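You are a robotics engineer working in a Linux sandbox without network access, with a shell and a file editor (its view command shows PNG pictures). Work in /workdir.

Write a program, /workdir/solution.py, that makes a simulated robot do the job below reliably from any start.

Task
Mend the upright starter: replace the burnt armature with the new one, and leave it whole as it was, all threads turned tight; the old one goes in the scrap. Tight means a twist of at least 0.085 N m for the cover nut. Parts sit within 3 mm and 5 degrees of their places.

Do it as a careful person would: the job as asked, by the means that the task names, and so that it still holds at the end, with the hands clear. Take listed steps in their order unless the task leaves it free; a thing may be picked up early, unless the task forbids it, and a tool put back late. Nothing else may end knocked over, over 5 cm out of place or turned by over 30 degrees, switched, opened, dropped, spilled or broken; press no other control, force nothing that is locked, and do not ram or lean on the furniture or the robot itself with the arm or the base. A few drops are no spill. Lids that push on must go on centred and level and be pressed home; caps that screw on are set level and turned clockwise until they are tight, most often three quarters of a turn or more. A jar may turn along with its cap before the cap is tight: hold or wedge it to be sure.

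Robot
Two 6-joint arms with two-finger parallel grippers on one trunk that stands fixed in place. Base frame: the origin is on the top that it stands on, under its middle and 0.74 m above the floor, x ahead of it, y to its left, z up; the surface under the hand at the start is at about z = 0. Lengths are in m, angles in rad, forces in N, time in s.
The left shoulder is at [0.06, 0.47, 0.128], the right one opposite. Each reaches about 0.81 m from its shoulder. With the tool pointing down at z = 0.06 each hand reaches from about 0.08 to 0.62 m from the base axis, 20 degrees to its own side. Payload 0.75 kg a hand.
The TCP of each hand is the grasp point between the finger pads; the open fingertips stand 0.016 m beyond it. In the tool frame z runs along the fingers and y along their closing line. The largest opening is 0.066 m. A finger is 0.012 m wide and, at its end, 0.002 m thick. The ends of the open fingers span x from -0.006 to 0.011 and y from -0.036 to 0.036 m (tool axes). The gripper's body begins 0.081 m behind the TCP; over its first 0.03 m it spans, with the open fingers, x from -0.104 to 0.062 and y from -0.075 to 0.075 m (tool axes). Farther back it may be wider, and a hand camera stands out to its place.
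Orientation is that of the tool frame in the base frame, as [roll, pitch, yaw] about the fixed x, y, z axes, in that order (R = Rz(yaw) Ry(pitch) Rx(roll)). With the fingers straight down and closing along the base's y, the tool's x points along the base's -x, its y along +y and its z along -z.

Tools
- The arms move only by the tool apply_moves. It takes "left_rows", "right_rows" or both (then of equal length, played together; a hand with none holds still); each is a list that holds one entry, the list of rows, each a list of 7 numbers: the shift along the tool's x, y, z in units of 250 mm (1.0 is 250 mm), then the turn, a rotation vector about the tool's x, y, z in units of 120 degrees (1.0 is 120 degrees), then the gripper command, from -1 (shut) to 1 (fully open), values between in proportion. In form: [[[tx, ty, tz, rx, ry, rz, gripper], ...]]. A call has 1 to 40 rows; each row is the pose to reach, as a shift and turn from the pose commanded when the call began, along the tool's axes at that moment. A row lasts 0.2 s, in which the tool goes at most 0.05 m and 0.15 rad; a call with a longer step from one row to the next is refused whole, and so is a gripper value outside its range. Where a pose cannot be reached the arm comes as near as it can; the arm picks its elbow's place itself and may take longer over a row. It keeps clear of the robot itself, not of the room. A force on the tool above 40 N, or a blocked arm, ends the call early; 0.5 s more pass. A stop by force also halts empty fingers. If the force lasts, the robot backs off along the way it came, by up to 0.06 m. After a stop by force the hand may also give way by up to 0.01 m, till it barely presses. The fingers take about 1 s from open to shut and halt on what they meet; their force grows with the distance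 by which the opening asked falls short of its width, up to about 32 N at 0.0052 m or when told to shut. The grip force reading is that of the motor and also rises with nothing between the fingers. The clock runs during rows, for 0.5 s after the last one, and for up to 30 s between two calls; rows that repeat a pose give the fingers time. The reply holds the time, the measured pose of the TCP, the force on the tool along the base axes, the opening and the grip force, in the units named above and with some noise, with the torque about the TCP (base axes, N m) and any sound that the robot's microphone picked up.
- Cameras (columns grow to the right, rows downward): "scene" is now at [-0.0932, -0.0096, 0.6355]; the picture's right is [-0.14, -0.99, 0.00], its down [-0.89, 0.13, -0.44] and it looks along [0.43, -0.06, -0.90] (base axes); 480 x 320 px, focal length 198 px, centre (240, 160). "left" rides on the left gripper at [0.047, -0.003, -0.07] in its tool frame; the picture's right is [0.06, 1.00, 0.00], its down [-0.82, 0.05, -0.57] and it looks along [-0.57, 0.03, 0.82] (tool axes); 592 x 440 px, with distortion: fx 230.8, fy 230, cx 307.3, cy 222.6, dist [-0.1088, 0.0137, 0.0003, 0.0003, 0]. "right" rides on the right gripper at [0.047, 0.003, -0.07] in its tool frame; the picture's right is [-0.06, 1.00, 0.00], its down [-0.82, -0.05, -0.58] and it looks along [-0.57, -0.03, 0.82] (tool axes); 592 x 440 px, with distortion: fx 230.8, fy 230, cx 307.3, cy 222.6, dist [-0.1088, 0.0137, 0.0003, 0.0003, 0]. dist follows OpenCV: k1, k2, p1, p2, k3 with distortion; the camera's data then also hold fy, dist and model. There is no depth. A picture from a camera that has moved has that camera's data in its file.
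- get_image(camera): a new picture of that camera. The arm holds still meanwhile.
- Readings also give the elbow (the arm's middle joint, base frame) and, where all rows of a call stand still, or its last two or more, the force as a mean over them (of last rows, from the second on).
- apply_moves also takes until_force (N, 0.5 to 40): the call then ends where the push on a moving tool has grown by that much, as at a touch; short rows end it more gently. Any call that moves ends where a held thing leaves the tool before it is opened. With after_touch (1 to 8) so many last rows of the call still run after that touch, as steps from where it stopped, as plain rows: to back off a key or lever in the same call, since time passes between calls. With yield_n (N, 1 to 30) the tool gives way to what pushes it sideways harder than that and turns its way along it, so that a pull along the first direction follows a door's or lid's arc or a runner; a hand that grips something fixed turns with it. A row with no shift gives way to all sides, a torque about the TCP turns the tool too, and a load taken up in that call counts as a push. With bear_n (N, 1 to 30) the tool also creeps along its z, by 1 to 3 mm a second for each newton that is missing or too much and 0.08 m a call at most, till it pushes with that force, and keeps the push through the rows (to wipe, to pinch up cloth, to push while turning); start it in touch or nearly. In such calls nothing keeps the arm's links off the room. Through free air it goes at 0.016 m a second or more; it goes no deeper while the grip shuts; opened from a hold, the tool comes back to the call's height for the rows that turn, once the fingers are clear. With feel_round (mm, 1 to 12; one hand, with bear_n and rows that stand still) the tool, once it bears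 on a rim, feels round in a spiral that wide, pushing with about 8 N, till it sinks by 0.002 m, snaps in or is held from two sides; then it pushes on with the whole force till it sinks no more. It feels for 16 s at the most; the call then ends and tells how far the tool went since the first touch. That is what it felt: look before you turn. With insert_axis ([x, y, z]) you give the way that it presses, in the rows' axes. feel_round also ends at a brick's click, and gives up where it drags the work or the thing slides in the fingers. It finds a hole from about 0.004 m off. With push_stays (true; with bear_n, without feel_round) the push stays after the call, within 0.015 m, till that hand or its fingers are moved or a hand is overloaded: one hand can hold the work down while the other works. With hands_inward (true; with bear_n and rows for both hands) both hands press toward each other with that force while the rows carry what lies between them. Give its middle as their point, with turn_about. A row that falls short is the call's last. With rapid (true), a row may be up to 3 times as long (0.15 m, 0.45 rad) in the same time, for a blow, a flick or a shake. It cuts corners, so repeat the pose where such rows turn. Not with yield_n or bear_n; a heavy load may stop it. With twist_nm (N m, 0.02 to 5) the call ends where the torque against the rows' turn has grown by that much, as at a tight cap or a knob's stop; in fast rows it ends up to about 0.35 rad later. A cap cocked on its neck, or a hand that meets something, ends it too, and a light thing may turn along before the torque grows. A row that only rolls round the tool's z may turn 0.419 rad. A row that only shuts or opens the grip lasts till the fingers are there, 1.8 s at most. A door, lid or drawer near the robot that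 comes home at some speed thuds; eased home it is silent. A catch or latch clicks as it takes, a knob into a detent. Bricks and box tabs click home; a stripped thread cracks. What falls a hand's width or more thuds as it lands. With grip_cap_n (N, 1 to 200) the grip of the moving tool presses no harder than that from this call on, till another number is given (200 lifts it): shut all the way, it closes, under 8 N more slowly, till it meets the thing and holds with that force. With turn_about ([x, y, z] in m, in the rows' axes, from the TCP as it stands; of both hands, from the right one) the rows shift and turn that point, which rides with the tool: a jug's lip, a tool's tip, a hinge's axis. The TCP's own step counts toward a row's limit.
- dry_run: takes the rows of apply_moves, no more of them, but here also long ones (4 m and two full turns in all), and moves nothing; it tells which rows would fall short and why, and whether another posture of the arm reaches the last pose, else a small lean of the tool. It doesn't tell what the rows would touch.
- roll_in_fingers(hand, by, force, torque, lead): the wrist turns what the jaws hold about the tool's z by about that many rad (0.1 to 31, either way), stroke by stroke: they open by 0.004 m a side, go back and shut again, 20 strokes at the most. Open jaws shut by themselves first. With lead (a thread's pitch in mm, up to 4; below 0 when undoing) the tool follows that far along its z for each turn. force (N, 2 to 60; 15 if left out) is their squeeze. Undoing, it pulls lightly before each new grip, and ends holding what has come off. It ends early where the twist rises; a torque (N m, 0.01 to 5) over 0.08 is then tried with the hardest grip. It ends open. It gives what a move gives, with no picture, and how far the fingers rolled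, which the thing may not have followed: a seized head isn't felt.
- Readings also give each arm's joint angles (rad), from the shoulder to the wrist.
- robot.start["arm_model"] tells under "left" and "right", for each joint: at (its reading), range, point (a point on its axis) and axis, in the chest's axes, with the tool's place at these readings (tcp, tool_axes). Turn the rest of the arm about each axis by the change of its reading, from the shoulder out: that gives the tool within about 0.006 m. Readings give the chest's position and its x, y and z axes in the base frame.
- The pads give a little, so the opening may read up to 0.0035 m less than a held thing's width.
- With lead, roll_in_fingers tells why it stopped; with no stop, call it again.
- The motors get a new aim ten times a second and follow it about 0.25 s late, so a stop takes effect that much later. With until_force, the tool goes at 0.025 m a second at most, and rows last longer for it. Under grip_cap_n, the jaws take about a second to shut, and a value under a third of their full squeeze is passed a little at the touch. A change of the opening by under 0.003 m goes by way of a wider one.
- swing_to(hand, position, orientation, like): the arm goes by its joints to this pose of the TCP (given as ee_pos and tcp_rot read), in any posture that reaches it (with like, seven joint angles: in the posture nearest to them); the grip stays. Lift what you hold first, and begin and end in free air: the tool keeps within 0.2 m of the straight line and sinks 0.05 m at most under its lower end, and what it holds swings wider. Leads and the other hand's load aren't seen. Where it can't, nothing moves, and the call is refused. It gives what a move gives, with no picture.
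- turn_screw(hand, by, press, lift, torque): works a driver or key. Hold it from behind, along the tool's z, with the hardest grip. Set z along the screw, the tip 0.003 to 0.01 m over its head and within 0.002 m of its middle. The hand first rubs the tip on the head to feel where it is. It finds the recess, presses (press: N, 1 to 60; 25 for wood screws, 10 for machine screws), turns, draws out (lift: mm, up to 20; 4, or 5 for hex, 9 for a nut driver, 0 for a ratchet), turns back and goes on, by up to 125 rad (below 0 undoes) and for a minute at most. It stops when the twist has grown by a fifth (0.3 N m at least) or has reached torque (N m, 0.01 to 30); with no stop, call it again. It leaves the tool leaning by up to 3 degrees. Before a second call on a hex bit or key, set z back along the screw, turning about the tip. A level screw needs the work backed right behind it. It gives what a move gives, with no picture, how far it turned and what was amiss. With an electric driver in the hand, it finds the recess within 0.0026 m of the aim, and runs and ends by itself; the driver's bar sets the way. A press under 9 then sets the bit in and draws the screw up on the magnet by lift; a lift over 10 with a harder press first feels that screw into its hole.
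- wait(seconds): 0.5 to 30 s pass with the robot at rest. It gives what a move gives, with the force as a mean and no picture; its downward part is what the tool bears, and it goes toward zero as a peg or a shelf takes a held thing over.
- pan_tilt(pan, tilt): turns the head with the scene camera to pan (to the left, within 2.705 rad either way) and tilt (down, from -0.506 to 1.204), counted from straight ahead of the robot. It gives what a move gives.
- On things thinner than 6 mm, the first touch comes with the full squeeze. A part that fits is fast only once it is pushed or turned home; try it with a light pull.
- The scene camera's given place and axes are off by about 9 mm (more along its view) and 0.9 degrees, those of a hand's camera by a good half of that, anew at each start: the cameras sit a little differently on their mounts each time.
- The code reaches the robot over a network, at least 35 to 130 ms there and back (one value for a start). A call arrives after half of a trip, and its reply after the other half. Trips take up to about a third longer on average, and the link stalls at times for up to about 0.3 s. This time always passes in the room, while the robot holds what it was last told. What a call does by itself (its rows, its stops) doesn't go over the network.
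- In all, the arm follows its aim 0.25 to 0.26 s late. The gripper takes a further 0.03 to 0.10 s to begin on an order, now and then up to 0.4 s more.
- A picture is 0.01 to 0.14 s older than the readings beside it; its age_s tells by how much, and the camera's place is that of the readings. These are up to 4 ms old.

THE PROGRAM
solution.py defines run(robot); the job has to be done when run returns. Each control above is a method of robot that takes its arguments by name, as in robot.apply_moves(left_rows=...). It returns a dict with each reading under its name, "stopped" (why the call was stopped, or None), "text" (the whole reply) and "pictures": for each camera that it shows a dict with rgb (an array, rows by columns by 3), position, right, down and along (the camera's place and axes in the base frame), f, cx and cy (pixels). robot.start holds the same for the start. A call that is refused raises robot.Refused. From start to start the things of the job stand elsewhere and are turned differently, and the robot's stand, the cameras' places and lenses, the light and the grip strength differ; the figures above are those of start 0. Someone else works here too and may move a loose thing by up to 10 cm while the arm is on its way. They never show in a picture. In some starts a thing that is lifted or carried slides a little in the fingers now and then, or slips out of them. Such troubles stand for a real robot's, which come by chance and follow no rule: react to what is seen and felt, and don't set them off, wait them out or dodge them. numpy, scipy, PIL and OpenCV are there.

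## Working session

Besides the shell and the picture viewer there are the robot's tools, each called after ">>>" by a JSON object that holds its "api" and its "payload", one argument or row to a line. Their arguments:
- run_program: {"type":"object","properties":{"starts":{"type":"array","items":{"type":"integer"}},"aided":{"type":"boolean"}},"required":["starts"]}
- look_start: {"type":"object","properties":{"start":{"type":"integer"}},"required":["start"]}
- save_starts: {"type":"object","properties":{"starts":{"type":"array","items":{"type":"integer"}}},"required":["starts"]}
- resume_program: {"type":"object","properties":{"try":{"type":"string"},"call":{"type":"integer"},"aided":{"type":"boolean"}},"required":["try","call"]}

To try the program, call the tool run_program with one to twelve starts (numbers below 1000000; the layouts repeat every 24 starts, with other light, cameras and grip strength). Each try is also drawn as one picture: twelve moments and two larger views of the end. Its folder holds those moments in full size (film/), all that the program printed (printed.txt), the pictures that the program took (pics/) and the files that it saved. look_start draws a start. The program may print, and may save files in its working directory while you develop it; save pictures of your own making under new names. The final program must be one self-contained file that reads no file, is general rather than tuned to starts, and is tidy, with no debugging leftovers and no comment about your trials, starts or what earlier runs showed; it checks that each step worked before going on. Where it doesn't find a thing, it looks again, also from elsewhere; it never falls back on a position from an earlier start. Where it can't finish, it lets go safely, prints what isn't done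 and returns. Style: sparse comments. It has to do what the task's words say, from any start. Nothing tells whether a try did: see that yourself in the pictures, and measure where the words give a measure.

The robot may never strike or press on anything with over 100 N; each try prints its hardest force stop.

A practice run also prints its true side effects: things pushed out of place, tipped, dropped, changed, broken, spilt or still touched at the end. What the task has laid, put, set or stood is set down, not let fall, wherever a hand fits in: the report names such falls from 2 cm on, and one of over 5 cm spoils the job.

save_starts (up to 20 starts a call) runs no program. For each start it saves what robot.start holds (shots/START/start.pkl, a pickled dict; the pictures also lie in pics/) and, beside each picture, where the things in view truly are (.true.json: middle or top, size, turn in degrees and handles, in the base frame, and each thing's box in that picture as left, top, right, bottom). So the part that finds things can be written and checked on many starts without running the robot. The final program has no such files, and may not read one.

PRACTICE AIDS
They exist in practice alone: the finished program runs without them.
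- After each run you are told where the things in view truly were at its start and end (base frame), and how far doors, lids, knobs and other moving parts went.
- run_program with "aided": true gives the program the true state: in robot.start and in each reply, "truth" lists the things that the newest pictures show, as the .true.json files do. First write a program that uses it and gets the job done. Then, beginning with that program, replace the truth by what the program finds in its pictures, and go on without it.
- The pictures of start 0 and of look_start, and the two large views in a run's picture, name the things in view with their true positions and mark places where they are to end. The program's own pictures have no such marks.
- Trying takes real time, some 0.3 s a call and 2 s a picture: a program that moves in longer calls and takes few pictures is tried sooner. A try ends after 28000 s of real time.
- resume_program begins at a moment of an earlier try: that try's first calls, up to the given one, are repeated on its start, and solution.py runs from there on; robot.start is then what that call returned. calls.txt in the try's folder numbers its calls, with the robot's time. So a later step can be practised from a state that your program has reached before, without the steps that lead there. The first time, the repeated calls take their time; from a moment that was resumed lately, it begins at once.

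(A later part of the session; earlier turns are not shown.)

```bash
cd /workdir/src; cat c_view.py d_arm.py
```

```text
# ---------------------------------------------------------------- pictures

class Picture:
    def __init__(self, data):
        self.rgb = np.ascontiguousarray(data["rgb"])
        self.size = np.array(self.rgb.shape[1::-1])
        self.f = np.array([data["f"], data.get("fy", data["f"])])
        self.centre = np.array([data["cx"], data["cy"]])
        self.dist = np.array(data.get("dist", np.zeros(5)), float)
        u, _, v = np.linalg.svd(np.array([data["right"], data["down"], data["along"]]).T)
        self.camera = pose(data["position"], u @ v)
        r, g, b = self.rgb.astype(np.float32).transpose(2, 0, 1)
        self.tones = cv2.GaussianBlur(np.dstack([0.3 * r + 0.59 * g + 0.11 * b, b - r, g - (r + b) / 2]), (0, 0), 0.6)
        self.blocked = np.zeros(self.rgb.shape[:2], np.uint8)
        self.blockers = Shape()
        self.maps = {}

    def project(self, P):
        depth = np.maximum(P[..., 2], 1e-3)
        x, y = (P[..., 0] / depth).clip(-2.5, 2.5), (P[..., 1] / depth).clip(-2.5, 2.5)
        k1, k2, p1, p2, k3 = self.dist
        r = x * x + y * y
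        d = 1 + r * (k1 + r * (k2 + r * k3))
        return np.stack([x * d + 2 * p1 * x * y + p2 * (r + 2 * x * x),
                         y * d + p1 * (r + 2 * y * y) + 2 * p2 * x * y], -1) * self.f + self.centre

    def block_fingers(self, mount, opening):
        hull = np.array([(-3, -0.6, 17.5), (10, -0.6, 17.5), (-3, 3, 17.5), (10, 3, 17.5), (-25, 5.5, -45),
                         (-25, 25, -45), (15.5, 13.5, -12), (21, 26, -45), (21, 5.5, -45)]) * MM
        for k in (-1, 1):
            ends = apply(inv(mount), (hull + opening / 2 * Y) * [1, k, 1])
            cv2.fillConvexPoly(self.blocked, cv2.convexHull(self.project(ends).astype(np.int32)), 1)
        self.blocked = cv2.dilate(self.blocked, np.ones((7, 7), np.uint8))

    def shows(self, P):
        uv = self.project(P)
        u, v = uv.clip(0, self.size - 1).round().astype(int).T
        inside = ((uv > 4) & (uv < self.size - 5)).all(1) & (P[:, 2] > 0.02)
        return inside & (self.blocked[v, u] == 0) & ~self.blockers.hides(np.zeros(3), P)

    def contour(self, shape, T):
        """Visible edge points of a shape at T (camera frame), their pixels and normals."""
        eye = inv(T)[:3, 3]
        P, D = shape.outline(eye)
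        Q = apply(T, P)
        uv = self.project(Q)
        along = self.project(apply(T, P + 1e-4 * D)) - uv
        length = norm(along)
        ok = self.shows(Q) & (length * Q[:, 2] > 0.25e-4 * self.f[0])
        ok[ok] = ~shape.hides(eye, P[ok])
        return Q[ok], uv[ok], along[ok, ::-1] * [1, -1] / length[ok, None]

    def slopes(self, P, origin, normals):
        """Pixels along the normals per unit of nudge about origin."""
        uv = self.project(P)
        g = np.stack([((self.project(P + 1e-5 * e) - uv) * normals).sum(1) for e in (X, Y, Z)], 1) / 1e-5
        return np.c_[g, np.cross(P - origin, g)]

    def ridges(self, uv, normals, reach):
        """Offsets and strengths of the edges that cross each normal."""
        s = np.arange(-reach - 1, reach + 1.01, 0.5)
        profile = 0
        for k in (-1, 0, 1):
            at = (uv + k * normals[:, ::-1] * [-1, 1])[:, None] + s[:, None] * normals[:, None]
            profile = profile + cv2.remap(self.tones, at.astype(np.float32), None, cv2.INTER_CUBIC,
                                          borderMode=cv2.BORDER_REPLICATE) / 3
        m = norm(profile[:, 2:] - profile[:, :-2])
        a, b, c = m[:, :-2], m[:, 1:-1], m[:, 2:]
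        peak = (b >= c) & (b > a)
        offset = s[2:-2] + 0.25 * (a - c) / np.minimum(a - 2 * b + c, -1e-6) * peak
        return offset, peak * ((b - 2.5) / 10).clip(0, 2) ** 0.7

    def colour(self, name):
        """How far each pixel is of this colour, from -1 to 1. The table sets the white balance."""
        if "tint" not in self.maps:
            r, g, b = np.log(cv2.GaussianBlur(self.rgb, (0, 0), 0.8).astype(np.float32) + 8).transpose(2, 0, 1)
            tint = np.dstack([r - g, g - b, g])
            wood = (abs(r - b - 0.6) < 0.3) & (abs(r - g - 0.72 * (g - b)) < 0.15) & (g > 4)
            table = np.median(tint[wood], axis=0) if wood.mean() > 0.03 else np.float32([0.23, 0.33, 4.7])
            self.maps["tint"] = tint - table
        if name not in self.maps:
            u, v, light = self.maps["tint"].transpose(2, 0, 1)
            least = np.minimum
            value = {"blue": lambda: -0.75 - u - v,
                     "grey": lambda: 0.37 - abs(u + v + 0.47),
                     "white": lambda: least(-0.25 - u - v, light - 0.1),
                     "pale": lambda: least(0.25 - abs(u + v), light - 0.2),
                     "red": lambda: u - v - 0.55,
                     "copper": lambda: least(u + v - 0.12, 0.35 - abs(u - v - 0.08)),
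                     "brass": lambda: least(v - 0.27, 0.32 - u),
                     "table": lambda: least(0.17 - np.hypot(u, v), 0.55 - abs(light + 0.2))}[name]()
            self.maps[name] = (5 * value).clip(-1, 1) * (1 - self.blocked)
        return self.maps[name]

    def sample(self, image, P):
        uv = self.project(P).astype(np.float32)
        rows = uv.reshape(-1, *uv.shape[-2:])
        return np.vstack([cv2.remap(image, rows[i:i + 30000], None, cv2.INTER_LINEAR)
                          for i in range(0, len(rows), 30000)]).reshape(uv.shape[:-1])

    def colours(self, shape, T):
        """The patches of a shape at T that show: points, colour map and weight."""
        eye, found = inv(T)[:3, 3], []
        for P, colour, weight in shape.patches:
            nearer = P + 0.02 * (eye - P) / norm(eye - P)[:, None]
            P = apply(T, P[~shape.hides(eye, nearer)])
            P = P[~self.blockers.hides(np.zeros(3), P)]
            if len(P):
                found.append((P, self.colour(colour), weight))
        return found

    def likeness(self, shape, T):
        """How well the colours fit, from -1 to 1."""
        terms = [(self.sample(image, P[self.shows(P)]), w) for P, image, w in self.colours(shape, T) if self.shows(P).any()]
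        return sum(w * v.sum() for v, w in terms) / max(sum(abs(w) * len(v) for v, w in terms), 1)

    def edge_maps(self):
        """Edge strength for eight directions of the normal."""
        if "edges" not in self.maps:
            gx, gy = (cv2.Sobel(self.tones, cv2.CV_32F, *d, scale=1 / 8) for d in ((1, 0), (0, 1)))
            m = np.stack([norm(gx * np.cos(a) + gy * np.sin(a)) for a in np.arange(8, dtype=np.float32) * np.pi / 8])
            whole = np.sqrt(m[0] ** 2 + m[4] ** 2) + 1e-3
            self.maps["edges"] = ((m / whole) ** 6 - 0.25) * whole / (whole + 6) * (1 - self.blocked)
        return self.maps["edges"]


def seek(picture, shape, T, covariance, tries=300):
    """Coarse search for a shape near T (camera frame), by edges and colours."""
    L = root(covariance)
    rng = np.random.default_rng(0)
    mean, scatter = np.zeros(6), np.eye(6)
    for _ in range(14):
        here = nudge(T, L @ mean)
        P, _, normals = picture.contour(shape, here)
        if len(P) < 6:
            break
        reach = np.sqrt(np.mean(norm(picture.slopes(P, here[:3, 3], normals) @ L @ root(scatter)) ** 2))
        bins = np.round(heading(normals.T) * 8 / np.pi).astype(int) % 8
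        terms = [(P[bins == k], picture.edge_maps()[k], 2.0) for k in set(bins)]
        terms += picture.colours(shape, here)
        ys = mean + rng.standard_normal((tries, 6)) @ root(scatter).T
        ds = ys @ L.T
        Rs = Rotation.from_rotvec(ds[:, 3:]).as_matrix()
        score = -0.5 * (ys ** 2).sum(1)
        for Q, image, weight in terms:
            if len(Q):
                local = apply(inv(here), Q) @ T[:3, :3].T
                soft = cv2.GaussianBlur(image, (0, 0), float(np.clip(0.3 * reach, 0.6, 6)))
                moved = local @ Rs.transpose(0, 2, 1) + (T[:3, 3] + ds[:, :3])[:, None]
                score += weight * picture.sample(soft, moved).sum(1)
        best = ys[np.argsort(-score)[:tries // 10]]
        mean, scatter = best.mean(0), 1.3 * np.cov(best.T) + 0.15 * scatter
        if reach < 1:
            break
    return nudge(T, L @ mean)


def refine(picture, shape, T, covariance, start=None, widths=(2.5, 1.8, 1.2, 0.8, 0.6)):
    """Fit a shape's edges. Gives pose, covariance and how well they match, from 0 to 1."""
    L = root(covariance)
    y = np.zeros(6) if start is None else np.linalg.solve(L, gap(T, start))
    H, share = np.eye(6), 0.0
    for width in widths:
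        here = nudge(T, L @ y)
        P, uv, normals = picture.contour(shape, here)
        if len(P) < 6:
            return T, covariance, 0.0
        J = picture.slopes(P, here[:3, 3], normals) @ L
        offset, strength = picture.ridges(uv, normals, np.ceil(2.5 * width + 1))
        y0 = y
        for _ in range(4):
            miss = offset - (J @ (y - y0))[:, None]
            p = strength * np.exp(-0.5 * (miss / width) ** 2)
            total = p.sum(1) + 0.25
            weight = p.sum(1) / total / max(width, 0.9) ** 2
            H = np.eye(6) + J.T @ (weight[:, None] * J)
            y = y + np.linalg.solve(H, J.T @ ((p * miss).sum(1) / total / max(width, 0.9) ** 2) - y)
        share = np.mean((strength.clip(0, 1) * np.exp(-0.5 * (miss / 0.6) ** 2)).max(1))
    return nudge(T, L @ y), L @ np.linalg.inv(H) @ L.T, share


def match(picture, shape, T, covariance, wide=True):
    """Fit a shape near T, all in the base frame. Gives its pose and how well the edges match."""
    view = inv(picture.camera)
    T, covariance = view @ T, turned(covariance, view[:3, :3])
    found, _, share = refine(picture, shape, T, covariance, seek(picture, shape, T, covariance) if wide else None)
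    return picture.camera @ found, share


def hunt(picture, shape, rests, places, slack, yaws=np.arange(24) * 15 * DEG, tries=4):
    """Search places on the table for a shape in any of its rests. Gives a score, the pose and the rest."""
    view, guesses = inv(picture.camera), []
    for rest in rests:
        for yaw in yaws:
            T, score = spin(yaw) @ rest, 0
            for P, colour, weight in shape.patches:
                every = len(P) // 40 + 1
                Q = apply(view, places)[:, None] + apply(T, P[::every]) @ view[:3, :3].T
                score = score + every * weight * picture.sample(picture.colour(colour), Q).sum(1)
            guesses += [(score[i], pose(places[i]) @ T, rest) for i in np.argsort(-score)[:3]]
    guesses.sort(key=lambda guess: -guess[0])
    best = (-1, None, None)
    for _ in range(tries):
        if guesses:
            _, T, rest = guesses[0]
            guesses = [g for g in guesses if norm(gap(T, g[1]) * [50, 50, 50, 2, 2, 2]) > 1]
            T, share = match(picture, shape, T, spread([0.006, 0.006, slack], [0.5 * DEG, 0.5 * DEG, 10 * DEG]))
            best = max(best, ((share + picture.likeness(shape, view @ T)) / 2, T, rest), key=lambda b: b[0])
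    return best


# ---------------------------------------------------------------- arms

LOW = np.array([-3.054, -1.815, 0.45, -3.054, 0.2, -3.054]) + 0.04
HIGH = np.array([3.054, 1.221, 3.106, 3.054, 2.199, 3.054]) - 0.04
UPPER, FORE, HAND = np.array([0.05955, 0, 0.3]), 0.3, 0.19974
OPEN, TIP = 0.066, 0.016
SAG = np.array([0, 0.0044, 0.0048, 0.02, 0.02, 0.02])
PARK = np.array([0.1, -0.3, 1.4, 0, 1.9, 0])
MOUNTS = {"left": pose((0.04725, -0.0028, -0.0701), rot(np.array([-28.10, -26.46, 83.65]) * DEG)),
          "right": pose((0.04725, 0.00285, -0.0701), rot(np.array([-26.87, -28.54, 90.21]) * DEG))}

# What the readings don't tell of an arm, as standard deviations: joint zeros, camera mount,
# shoulder's place, bending under its weight, and what is left at the present posture.
ERRORS = np.r_[[0.9 * DEG] * 3, [3 * DEG] * 3, [5.5 * MM] * 3, [0.6 * DEG] * 3, [3 * MM] * 3,
               0.0004, 0.005, [0.4 * MM] * 3, [0.1 * DEG] * 3]
ZEROS, MOUNT, SHOULDER, BENDING, LOCAL = slice(0, 6), slice(6, 12), slice(12, 15), slice(15, 17), slice(17, 23)


class Belief:
    """Kalman filter over the starter's place and the errors of both arms."""

    def __init__(self):
        self.x = np.zeros(3 + 2 * len(ERRORS))
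        self.P = np.diag(np.r_[1, 1, 1, ERRORS, ERRORS] ** 2)

    def starter(self):
        return pose((self.x[0], self.x[1], 0), rot(self.x[2] * Z))

    def place_starter(self, T, shift, turn):
        self.x[:3] = T[0, 3], T[1, 3], heading(T[:3, 0])
        self.P[:3], self.P[:, :3] = 0, 0
        self.P[:3, :3] = np.diag([shift, shift, turn]) ** 2

    def linearise(self, predict, states):
        T = predict()
        H = np.zeros((6, len(self.x)))
        for i in states:
            self.x[i] += 1e-5
            H[:, i] = gap(T, predict()) / 1e-5
            self.x[i] -= 1e-5
        return T, H

    def learn(self, H, prior, innovation, posterior):
        K = self.P @ H.T @ np.linalg.inv(prior)
        self.x += K @ innovation
        self.P -= K @ (prior - posterior) @ K.T


class Arm:
    def __init__(self, job, side):
        self.job, self.side = job, side
        self.sign = -1 if side == "left" else 1
        self.shoulder = np.array([0.06, -0.47 * self.sign, 0.128])
        self.states = 3 + np.arange(len(ERRORS)) + len(ERRORS) * (side == "right")
        self.q, self.load = None, 0.0
        self.read(job.robot.start)
        self.command = self.chain(self.q)[0]
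        self.grip = OPEN
        self.held, self.hold = None, None
        # Each joint stops short of its command by bias +- band, after the way it came.
        self.friction = np.array([np.zeros(6), [7, 10, 9, 2.5, 2, 6]]).T * 1e-3
        self.doubt = np.tile(np.diag([4e-3, 2e-3]) ** 2, (6, 1, 1))

    def chain(self, q):
        """Nominal tool pose, Jacobian and the torques of the arm's weight."""
        R, p, up = np.eye(3), self.shoulder, self.sign * Z
        axes, points = np.zeros((2, 6, 3))
        for j, (axis, link) in enumerate(((up, 0 * Z), (Y, UPPER), (Y, FORE * Z), (up, 0 * Z), (Y, 0 * Z), (up, HAND * Z))):
            axes[j], points[j] = R @ axis, p
            R = R @ rot(q[j] * axis)
            p = p + R @ link
        weight = np.zeros(6)
        for mass, at, n in ((0.8, 0.2 * points[1] + 0.8 * points[2], 2), (0.75, 0.45 * points[2] + 0.55 * points[3], 3),
                            (0.85, points[3] + R @ [-0.005, 0, 0.075], 5)):
            lever = at - points[:n]
            weight[:n] += 9.81 * mass * (axes[:n, 1] * lever[:, 0] - axes[:n, 0] * lever[:, 1])
        return pose(p, R), np.vstack([np.cross(axes, p - points).T, axes.T]), weight

    def nominal_joints(self, T):
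        d = T[:3, 3] - HAND * T[:3, 2] - self.shoulder
        upper, slant = norm(UPPER), np.arctan2(UPPER[0], UPPER[2])
        bend = np.arccos(np.clip((d @ d - upper ** 2 - FORE ** 2) / (2 * upper * FORE), -1, 1))
        q2 = np.arctan2(norm(d[:2]), d[2]) - np.arctan2(FORE * np.sin(bend), upper + FORE * np.cos(bend)) - slant
        W = (rot(heading(d) * Z) @ rot((q2 + bend + slant) * Y)).T @ T[:3, :3]
        return np.array([self.sign * heading(d), q2, bend + slant, self.sign * heading(W[:, 2]),
                         np.arccos(W[2, 2].clip(-1, 1)), self.sign * np.arctan2(W[2, 1], -W[2, 0])])

    def tool(self, q=None):
        """Where the tool truly is at these readings."""
        q = self.q if q is None else q
        e = self.job.belief.x[self.states]
        return nudge(pose(e[SHOULDER]) @ self.chain(q + self.unread(q))[0], e[LOCAL])

    def unread(self, q):
        e, (_, J, weight) = self.job.belief.x[self.states], self.chain(q)
        return e[ZEROS] + (e[BENDING] + [0.0004, 0.007]).repeat(3) * (weight - self.load * J[2])

    def mount(self):
        return nudge(MOUNTS[self.side], self.job.belief.x[self.states[MOUNT]])

    def joints(self, T):
        """The readings at which the tool is truly at T."""
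        e = self.job.belief.x[self.states]
        q = self.nominal_joints(pose(-e[SHOULDER]) @ nudge(T, -e[LOCAL]))
        return wrap(q - self.unread(q))

    def reaches(self, *poses, margin=0.0):
        qs = np.array([self.joints(T) for T in poses])
        return (qs > LOW + margin).all() and (qs < HIGH - margin).all() and (abs(np.diff(qs, axis=0)) < 2.5).all()

    def drawn_up(self, q, angle):
        """These readings with the shoulder drawn back, and the tool turned no more than need be."""
        T, U = self.chain(q)[0], self.chain(q - angle * np.eye(6)[1])[0]
        kept = self.nominal_joints(pose(apply(U, -HAND * Z) + HAND * T[:3, 2], T[:3, :3]))
        return (q + wrap(kept - q)).clip(np.minimum(q, LOW), np.maximum(q, HIGH))

    def read(self, reply):
        get = lambda key: np.array(reply[f"{self.side}_{key}"], float)
        q = np.delete(get("joint angles"), 2)
        T, J, _ = self.chain(q)
        told = pose(get("ee_pos"), Rotation.from_euler("xyz", get("tcp_rot")).as_matrix())
        w = np.array([3, 3, 3, 1, 1, 1])
        A = w[:, None] * J
        q += np.linalg.solve(A.T @ A + np.eye(6), A.T @ (w * gap(T, told)))
        if self.q is not None:
            belief, local = self.job.belief, self.states[LOCAL]
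            keep = np.exp(-norm((q - self.q) * [1, 1, 1, 1, 1, 0.3]) / 0.6)
            belief.x[local] *= keep
            belief.P[local] *= keep
            belief.P[:, local] *= keep
            belief.P[local, local] += (1 - keep ** 2) * ERRORS[LOCAL] ** 2
        self.q, self.opening, self.twist = q, float(get("opening")), get("torque")[2]

    def bias(self, q):
        _, J, weight = self.chain(q)
        return self.friction[:, 0] - np.array([0, 0.003, 0, 0, 0, 0]) * (weight - 5.5) + self.load * SAG * J[2]

    def sync(self, q=None):
        """Give the arm an absolute command, which later rows count from."""
        q = self.q if q is None else q
        q = q + self.bias(q)
        self.command = self.chain(q)[0]
        self.job.call("swing_to", hand=self.side, position=self.command[:3, 3].tolist(),
                      orientation=Rotation.from_matrix(self.command[:3, :3]).as_euler("xyz").tolist(),
                      like=np.insert(q, 2, 0).tolist())

    def play(self, rows, **options):
        """Rows are nudges of the commanded pose along the tool's axes. Gives whether a twist ended them."""
        grip = 2 * self.grip / OPEN - 1
        rows = [[*(d[:3] / 0.25).tolist(), *(d[3:] / (120 * DEG)).tolist(), grip] for d in rows]
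        stopped = self.job.call("apply_moves", **{f"{self.side}_rows": [rows]}, **options)["stopped"]
        if stopped:
            self.sync()
            if "torque grew" not in stopped:
                raise Trouble(f"the {self.side} arm was {stopped.split(';')[0]}")
        return bool(stopped)

    def send(self, commands):
        """Play commanded joint angles, one to a row."""
        poses = []
        for q in commands:
            last, T = poses[-1] if poses else self.command, self.chain(q)[0]
            d = gap(last, T)
            n = int(max(norm(d[:3]) / 0.049, norm(d[3:]) / 0.147)) + 1
            poses += [nudge(last, d * (i + 1) / n) for i in range(n)]
        while poses:
            rows = []
            for T in poses[:40]:
                d = gap(np.eye(4), inv(self.command) @ T)
                if norm(d[3:]) > 2.05:
                    break
                rows.append(d)
            self.play(rows)
            self.command, poses = poses[len(rows) - 1], poses[len(rows):]

    def follow(self, path, free=True, relax=True):
        """Take the joints along a path, leading each by its friction."""
        start, at = self.q, self.q.copy()
        way, run = np.zeros(6), np.zeros(6)
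        commands = []
        for q in path:
            moving = abs(q - at) > 0.0005
            new = np.where(moving, np.sign(q - at), way)
            run = np.where(new == way, run, 0) + abs(q - at) * moving
            way, at = new, np.where(moving, q, at)
            commands.append(at + self.bias(at) + way * self.friction[:, 1])
        commands += [commands[-1]] * 2 + [at + self.bias(at)] * relax
        self.send(commands)
        self.job.note(self, start, at, way, run, commands[-2], free)
        if free:
            self.adapt(at - self.q, way, run, norm((at - start)[:5]))

    def adapt(self, short, way, run, distance):
        for j in np.flatnonzero(way):
            self.doubt[j] += np.diag([3e-3, 1e-3]) ** 2 * min(distance + 0.03, 1)
            h = np.array([1, way[j]])
            noise = 1e-3 + 2e-3 * min(run[j] / 0.2, 1)
            gain = self.doubt[j] @ h / (h @ self.doubt[j] @ h + noise ** 2)
            self.friction[j] += gain * np.clip(short[j], -0.008, 0.008)
            self.friction[j, 1] = self.friction[j, 1].clip(0.0005, 0.025)
            self.doubt[j] -= np.outer(gain, h @ self.doubt[j])

    def line(self, A, B, step):
        d = gap(A, B)
        n = int(max(norm(d[:3]) / step, norm(d[3:]) / min(0.12, 10 * step))) + 1
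        poses = [nudge(A, d * (i + 1) / n) for i in range(n)]
        if not self.reaches(A, *poses, margin=-0.03):
            raise Trouble(f"the {self.side} arm doesn't reach")
        return [self.joints(T) for T in poses]

    def glide(self, *poses, step=0.01, **options):
        """Move the tool along straight lines."""
        poses = [self.tool(), *poses]
        self.follow([q for A, B in zip(poses, poses[1:]) for q in self.line(A, B, step)], **options)

    def lower(self, depth, step=0.004, lag=0.0022):
        """Go straight down until something is met. Gives whether it was."""
        top, slack = self.tool(), 0.0015
        for down in np.linspace(0, depth, int(depth / step) + 2)[1:]:
            self.glide(raised(top, -down), step=step / 2.5, free=False, relax=False)
            behind = self.tool()[2, 3] - top[2, 3] + down
            self.job.trace(self, "lower", raised(top, -down))
            if behind > slack + lag:
                return True
            slack = max(min(slack, behind), -0.0015)
        return False

    def relax(self):
        self.send([self.q + self.bias(self.q)] * 2)

    def arc(self, a, b):
        """Joint angles from a to b, easing in and out."""
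        poses = [self.chain(a + (b - a) * t)[0] for t in np.linspace(0, 1, 9)]
        steps = np.array([gap(A, B) for A, B in zip(poses, poses[1:])])
        n = int(8 * max(norm(steps[:, :3]).max() / 0.04, norm(steps[:, 3:]).max() / 0.125)) + 1
        t = np.cumsum([0.3, 0.7] + [1] * (n - 1) + [0.6, 0.25, 0.1])
        return [a + (b - a) * k for k in t / t[-1]]

    def swing(self, *stops):
        stops = [self.q, *stops]
        self.follow([q for a, b in zip(stops, stops[1:]) if norm(b - a) > 1e-4 for q in self.arc(a, b)])

    def settle(self, T, point=(0, 0, TIP), within=0.3 * MM, height=1 * MM, twist=0.5 * DEG):
        """Bring the tool to T, and this point of it within a fine tolerance."""
        goal = apply(T, point)
        for _ in range(8):
            now = self.tool()
            miss, turn = goal - apply(now, point), gap(now, T)[3:]
            if abs(miss[2]) > height or norm(miss[:2]) > 2.5 * MM or norm(turn[:2]) > 1.2 * DEG or abs(turn[2]) > 3 * DEG:
                self.follow([self.joints(T)])
            elif norm(miss[:2]) > within or abs(turn[2]) > twist:
                J = self.chain(self.q)[1][:, 3:]
                A = np.vstack([(J[:3] + np.cross(J[3:].T, now[:3, :3] @ point).T)[:2], J[5] * 0.05])
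                step = np.linalg.solve(A.T @ A + 1e-5 * np.eye(3), A.T @ np.r_[miss[:2], turn[2] * 0.05])
                self.follow([self.q + np.r_[0, 0, 0, step]])
            else:
                return True
        return False

    def roll(self, angle, step=0.4, **options):
        """Turn the last joint alone, clockwise as the tool sees it."""
        n = int(abs(angle) / step) + 1
        self.command = self.command @ spin(angle)
        return self.play([np.r_[np.zeros(5), angle * min(i + 1, n) / n] for i in range(n + 1)], **options)

    def fingers(self, opening, force=200):
        self.grip = float(opening)
        self.play(np.zeros((2, 6)), grip_cap_n=force)

    def look(self):
        picture = self.job.picture(self.side)
        picture.camera = self.tool() @ self.mount()
        picture.block_fingers(self.mount(), self.opening)
        if self.held:
            picture.blockers = Shape((self.held.shape, inv(self.mount()) @ self.hold))
        return picture
```

```bash
cd /workdir/src; cat e_room.py f_job.py
```

```text
# ---------------------------------------------------------------- clearance

def hand_points():
    """Points on the left finger when shut, and on the gripper's body."""
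    tip = np.array([(-2, 0, 16.5), (9, 0, 16.5), (-2, 2.5, 16.5), (9, 2.5, 16.5)])
    heel = np.array([(-24, 6, -45), (21, 6, -45), (-24, 25, -45), (21, 26, -45)])
    ends = [tip + (heel - tip) * t for t in np.linspace(0, 1, 14) ** 1.3]
    finger = [end[i] + (end[i + 1] - end[i]) * t for end in ends for i in (0, 2) for t in (0, 0.33, 0.67, 1)]
    finger = np.vstack([finger, lattice([-24, -9, 6, 21], [6, 18, 30], [-54, -63, -72, -81])])
    body = [lattice([-30, -15, 0, 15, 30], np.arange(-72, 73, 12), [-84, -112]),
            lattice([30, 45, 60], [-18, -6, 6, 18], [-61, -76, -91, -112]),
            lattice([-105, -88, -70, -50], [-22, -7, 7, 22], [-96, -116, -137]),
            lattice([-32, 0, 32], [-42, -14, 14, 42], [-135, -160, -185, -210])]
    return finger * MM, np.vstack(body) * MM


FINGER, BODY = hand_points()


class Room:
    """The things that a hand must keep clear of, as (shape, pose, margin)."""

    def __init__(self, things):
        frame = Shape()
        frame.cylinder(60, 0, 30, x=15)
        frame.cylinder(32, 30, 650, x=10)
        things = things + [(frame, np.eye(4), 0.01)]
        for y in (-470, 470):
            foot = Shape()
            foot.cylinder(105, 0, 85)
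            foot.cylinder(60, 85, 170)
            things.append((foot, pose(np.array([60, y, 0]) * MM), 0.01))
        self.things = [(Shape((shape, T)).solids, T[:3, 3], shape.size(), margin) for shape, T, margin in things]

    def distance(self, points, radii):
        least = (points[:, 2] - radii).min()
        for solids, centre, size, margin in self.things:
            near = norm(points - centre) < size + 0.04 + radii
            if near.any():
                P, r = points[near], radii[near] + margin
                least = min(least, *(((P @ N.T - d).max(1) - r).min() for N, d in solids))
        return min(least, 0.03)

    def clearance(self, arm, q, opening, load=np.zeros((0, 3))):
        """How much room the arm has at these readings, with points of a load in the tool frame."""
        T, finger = arm.tool(q), FINGER + opening / 2 * Y
        wrist, elbow = apply(T, -HAND * Z), arm.shoulder + rot(arm.sign * q[0] * Z) @ rot(q[1] * Y) @ UPPER
        points = np.vstack([apply(T, np.vstack([finger, finger * [1, -1, 1], load, BODY])), np.linspace(wrist, elbow, 6)])
        return self.distance(points, np.repeat([0, 0.005, 0.045], [2 * len(finger) + len(load), len(BODY), 6]))

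    def admits(self, arm, poses, opening, ease=0.0):
        """Whether the tool can pass through these poses; ease up to 1 asks for room to spare."""
        return arm.reaches(*poses, margin=0.01 + 0.12 * max(ease, 0)) and all(
            self.clearance(arm, arm.joints(T), opening) > 0.002 * ease for T in poses)

    def route(self, arm, goal, opening, load):
        """Joint angles to pass on the way to goal, with the arm drawn up as far as needed."""
        room = lambda q: self.clearance(arm, q, opening, load)
        ends = [(arm.tool(q), room(q)) for q in (arm.q, goal)]
        lifts, best = (0, 0.08, 0.18, 0.3, 0.45, 0.65), (-np.inf, None)
        for a, b in sorted(((a, b) for a in lifts for b in lifts), key=sum):
            stops = [arm.q, arm.drawn_up(arm.q, a), arm.drawn_up(goal, b), goal]
            spare = np.inf
            for q in (q for p in zip(stops, stops[1:]) for q in np.linspace(*p, int(norm(p[1] - p[0]) / 0.025) + 2)):
                T = arm.tool(q)
                needed = min(0.025, *(there + 0.12 * norm(gap(E, T) * [1, 1, 0.3, 0.1, 0.1, 0.1]) for E, there in ends))
                low = apply(T, np.vstack([load, TIP * Z]))[:, 2].min() - min(
                    0.06, *(0.5 * norm(gap(E, T)[:2]) for E, _ in ends))
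                spare = min(spare, room(q) - needed + 0.003, low + 0.003)
                if spare < min(best[0], 0):
                    break
            best = max(best, (spare, stops), key=lambda option: option[0])
            if spare >= 0:
                break
        if best[0] < -0.02:
            raise Trouble(f"the {arm.side} arm finds no free way")
        return best[1]


# ---------------------------------------------------------------- grips

HOVER = 0.035
PAD, SWING = 96.5 * MM * Z, 60 * DEG


class Grip:
    """The ways that a part may sit in the tool, the opening to come with, and the readings when held."""

    def __init__(self, height, depth, tilts, wide, least, most, across=3.4):
        self.wide, self.least, self.most = wide, least, most
        pad = pose(np.array([across * MM, 0, TIP - depth * MM]))
        self.holds = [pad @ inv(pose(height * MM * Z, rot(tilt * DEG * Y) @ DOWN @ rot(flip * np.pi * Z)))
                      for flip, tilt in tilts]


LEANS = [(flip, tilt) for tilt in (0, 6, -6, 12, -12, 20, -20) for flip in (0, 1)]
SLANTS = [(flip, -tilt) for tilts in ((30, 38, 22), (46, 14, 54)) for flip in (0, 1) for tilt in tilts]
NUT_GRIP = Grip(7, 3.5, [(0, 0)], 0.022, 0.008, 0.0135, across=0)
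COVER_GRIP = Grip(8, 4, LEANS, OPEN, 0.047, 0.054)
PLATE_GRIP = Grip(7.3, 3, LEANS, 0.056, 0.039, 0.044)
COMMUTATOR_GRIP = Grip(PAD[2] / MM, 4.5, SLANTS, 0.0285, 0.0185, 0.024)
CORE_GRIP = Grip(60, 6, [(flip, tilt - 90) for tilt in (0, 15, -15, 30, -30) for flip in (0, 1)], 0.045, 0.033, 0.039)


def inclined(W, angle):
    """An armature lying at W, with its commutator raised by this angle and its low end resting."""
    along = np.array([W[0, 2], W[1, 2], 0]) / norm(W[:2, 2])
    rise = max(18.3 * np.cos(angle) - 43 * np.sin(angle), 4.8 * np.cos(angle)) - 18.3
    return nudge(W, np.r_[rise * MM * Z, angle * np.cross(along, Z)])


# ---------------------------------------------------------------- seeing

class Thing:
    def __init__(self, name, shape, rest=UPRIGHT, margin=0.006):
        self.name, self.shape, self.rest, self.margin = name, shape, rest, margin
        self.pose = None


class Part(Thing):
    """A part of the starter: it meets its guides at the height entry, and is free of the starter at clear."""

    def __init__(self, name, shape, grip, seat, entry, clear, turns, rest=UPRIGHT, weight=0.0):
        super().__init__(name, shape, rest)
        self.grip, self.seat, self.entry, self.clear = grip, pose(np.array(seat) * MM), entry * MM, clear * MM
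        self.turns, self.weight = turns, weight

    def swings(self, place):
        return self.grip is COMMUTATOR_GRIP and place[2, 2] < 0.5

    def way(self, place, hold):
        """Tool poses from its rest at place till it hangs clear. An armature swings up between the fingers."""
        if not self.swings(place):
            rise = self.clear - place[2, 3] if place[2, 3] > 0.026 else HOVER
            return [raised(place, z) @ inv(hold) for z in np.linspace(0, rise, int(rise / 0.04) + 2)]
        poses = [inclined(place, angle) for angle in np.linspace(0, SWING, 7)]
        tools = [pose(apply(W, PAD) - apply(poses[-1], PAD)) @ poses[-1] @ inv(hold) for W in poses]
        return tools + [raised(tools[-1], 0.015)]

    def alike(self, T):
        """The poses in which it looks as it does at T."""
        return [T @ spin(2 * np.pi * k / self.turns) for k in range(self.turns if T[2, 2] > 0.5 else 1)]


def table_places(xs, ys, pitch):
    return lattice(np.arange(*xs, pitch), np.arange(*ys, pitch), 0)


class Bench:
    """The robot, and what it knows of the things before it."""

    def __init__(self, robot):
        self.robot, self.belief = robot, Belief()
        self.arms = [Arm(self, side) for side in ("left", "right")]
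        self.nuts = [Part("cover nut", NUT, NUT_GRIP, (k * STUD_X, 0, NUT_Z), STUD_TOP, 166, 12) for k in (-1, 1)]
        self.cover = Part("end cover", COVER, COVER_GRIP, (0, 0, COVER_Z), STUD_TOP - 20, 165, 2)
        self.plate = Part("brush plate", PLATE, PLATE_GRIP, (0, 0, PLATE_Z), STUD_TOP, 168, 2, pose(4 * MM * Z))
        self.burnt, self.new = (Part(name, shape, COMMUTATOR_GRIP, (0, 0, ARMATURE_Z), PLATE_Z, 125, 24, LYING, 4.4)
                                for name, shape in (("burnt armature", BURNT), ("new armature", NEW)))
        self.block, self.tray = Thing("block", BLOCK), Thing("scrap tray", TRAY, margin=0.004)
        self.leaflet = Thing("leaflet", LEAFLET, margin=0.01)
        self.fitted = [self.burnt, self.plate, self.cover, *self.nuts]
        self.things = [*self.fitted, self.new, self.block, self.tray, self.leaflet]
        self.head_error = np.zeros(3)
        self.bare = None

    def call(self, name, **arguments):
        reply = getattr(self.robot, name)(**arguments)
        for arm in self.arms:
            arm.read(reply)
        return reply

    def picture(self, camera):
        return Picture(self.robot.get_image(camera=camera)["pictures"][camera])

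    def where(self, thing):
        return self.belief.starter() @ thing.seat if thing in self.fitted else thing.pose

    def starter_shape(self):
        return Shape((HOUSING, UPRIGHT), *((part.shape, part.seat) for part in self.fitted))

    def room(self, *without):
        there = [thing for thing in self.things if thing not in without and self.where(thing) is not None]
        return Room([(HOUSING, self.belief.starter(), 0.002)] + [
            (thing.shape, self.where(thing), 0.002 if thing in self.fitted else thing.margin) for thing in there])

    def travel(self, arm, goal):
        """Swing to a pose, or to joint angles, round whatever is in the way. The other arm makes room."""
        for other in self.arms:
            if other is not arm and norm(other.q - PARK) > 0.2:
                self.move(other, PARK)
        self.move(arm, arm.joints(goal) if goal.ndim == 2 else goal)

    def move(self, arm, goal):
        load = apply(arm.hold, arm.held.shape.points()[::2]) if arm.held else np.zeros((0, 3))
        if norm(goal - arm.q) > 0.003:
            arm.swing(*self.room().route(arm, goal, max(arm.opening, arm.grip), load)[1:])

    def overview(self, pan=-0.1, tilt=1.03):
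        self.call("pan_tilt", pan=pan, tilt=tilt)
        picture = self.picture("scene")
        picture.camera[:3, 3] += self.head_error
        return picture

    def survey(self):
        """Find everything with the head camera, and learn both arms' errors at the starter."""
        for arm in self.arms:
            arm.sync()
            arm.swing(arm.q - 0.15 * np.eye(6)[1], PARK)
        starter = Thing("starter", self.starter_shape())
        sought = {starter: ((0.05, 0.55), (-0.35, 0.35), 0.012), self.new: ((0, 0.6), (-0.5, 0.4), 0.007),
                  self.block: ((0, 0.6), (-0.5, 0.25), 0.01), self.tray: ((0, 0.6), (-0.65, 0.3), 0.012),
                  self.leaflet: ((0.2, 0.7), (-0.3, 0.3), 0.015)}
        scores = dict.fromkeys(sought, 0.25)
        for view in ((-0.1, 1.03), (-0.45, 0.95), (0.25, 1.15)):
            picture = self.overview(*view)
            self.bare = self.bare or picture
            for thing in [thing for thing in sought if scores[thing] < 0.5]:
                yaws = np.arange(-45, 46, 5) if thing is self.leaflet else np.arange(0, 360, 15)
                score, T, _ = hunt(picture, thing.shape, [thing.rest], table_places(*sought[thing]), 0.003, yaws * DEG)
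                if score > scores[thing]:
                    scores[thing], thing.pose = score, flat(T @ inv(thing.rest)) @ thing.rest
            if min(scores.values()) >= 0.5:
                break
        for thing in (starter, self.new, self.tray):
            if thing.pose is None:
                raise Trouble(f"the {thing.name} isn't found")
        self.belief.place_starter(starter.pose, 0.015, 2 * DEG)
        for arm in sorted(self.arms, key=lambda arm: -norm(arm.shoulder - starter.pose[:3, 3])):
            self.calibrate(arm)
        self.head_error = (self.belief.starter() - starter.pose)[:3, 3]
        self.bare.camera[:3, 3] += self.head_error
        for thing in self.things:
            if thing.pose is not None:
                thing.pose = pose(self.head_error) @ thing.pose

    def calibrate(self, arm):
        self.sight_fingers(arm)
        seen = 0
        for turn, pitch, roll, up in ((0, 0.25, 0, 0.1), (1.3, 0, 0.3, 0.07), (2.6, -0.3, 0, 0.06), (-0.2, 0, -0.3, 0.05),
                                      (-1.3, 0.3, 0, 0.06), (-2.6, 0, 0, 0.05)):
            top, room = apply(self.belief.starter(), STUD_TOP * MM * Z), self.room()
            outward = heading(top - arm.shoulder)
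            for lean in np.arange(0, 1, 0.15):
                R = rot(outward * Z) @ rot(-lean * Y) @ rot(turn * Z) @ rot(-pitch * Y) @ rot(roll * X) @ DOWN
                T = pose(top - R[:, 2] * (up + TIP), R)
                if arm.reaches(T, margin=0.06) and room.clearance(arm, arm.joints(T), OPEN) > 0.015:
                    self.travel(arm, T)
                    seen += self.sight(arm, arm.look())
                    break
        if seen < 2:
            raise Trouble(f"the {arm.side} hand's camera doesn't find the starter")

    def learn(self, picture, shape, predict, states, slack, least):
        """Fit a shape where the belief predicts it in the camera's frame, and correct the belief."""
        T, H = self.belief.linearise(predict, states)
        prior = H @ self.belief.P @ H.T + slack
        for widen in (2 * (np.trace(prior[:3, :3]) > 0.002 ** 2), 6):
            start = seek(picture, shape, T, widen * prior) if widen else None
            found, posterior, share = refine(picture, shape, T, prior, start)
            self.report("learn", share, gap(T, found), prior)
            if share > least:
                self.belief.learn(H, prior, gap(T, found), posterior)
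                return True
        return False

    def sight_fingers(self, arm):
        return self.learn(self.picture(arm.side), finger_shape(arm.opening), lambda: inv(arm.mount()),
                          arm.states[MOUNT], spread(0.3 * MM, 0.2 * DEG), 0.6)

    def sight(self, arm, picture):
        seen = self.learn(picture, self.starter_shape(), lambda: inv(arm.tool() @ arm.mount()) @ self.belief.starter(),
                          [0, 1, 2, *arm.states], spread(0.15 * MM, 0.05 * DEG), 0.42)
        picture.camera = arm.tool() @ arm.mount()
        return seen

    def spot(self, picture, thing, shift=0.008, height=0.002, turn=5 * DEG):
        """Fit a loose thing near its known place."""
        middle = (thing.pose @ inv(thing.rest))[:3, 3]
        doubt = pivoted(spread([shift, shift, height], [0.4 * DEG, 0.4 * DEG, turn]), thing.pose[:3, 3] - middle)
        found, share = match(picture, thing.shape, thing.pose, doubt)
        likeness = picture.likeness(thing.shape, inv(picture.camera) @ found)
        self.report("spot " + thing.name, share, gap(thing.pose, found), doubt, likeness)
        if share > 0.4 and likeness >= 0:
            thing.pose = found
            return True
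        return False

    def sight_held(self, arm, picture):
        """Fit the held part in the tool."""
        tool, pad, shape = arm.tool(), np.array([0.0034, 0, TIP - 0.005]), arm.held.shape
        picture.blockers, best = Shape(), (0.35, None)
        for slide, pivot in ((0.002, 4 * DEG), (0.006, 15 * DEG)):
            doubt = pivoted(spread([slide, 0.4 * MM, slide], [1 * DEG, pivot, 1.5 * DEG]), arm.hold[:3, 3] - pad)
            found, share = match(picture, shape, tool @ arm.hold, turned(doubt, tool[:3, :3]))
            self.report("held " + arm.held.name, share, gap(arm.hold, inv(tool) @ found), doubt)
            if share > best[0]:
                best = (share + 0.03, inv(tool) @ found)
            if share > 0.58:
                break
        if best[1] is None:
            raise Trouble(f"the {arm.held.name} isn't seen in the hand")
        arm.hold = best[1]
        picture.blockers = Shape((shape, inv(arm.mount()) @ arm.hold))
```

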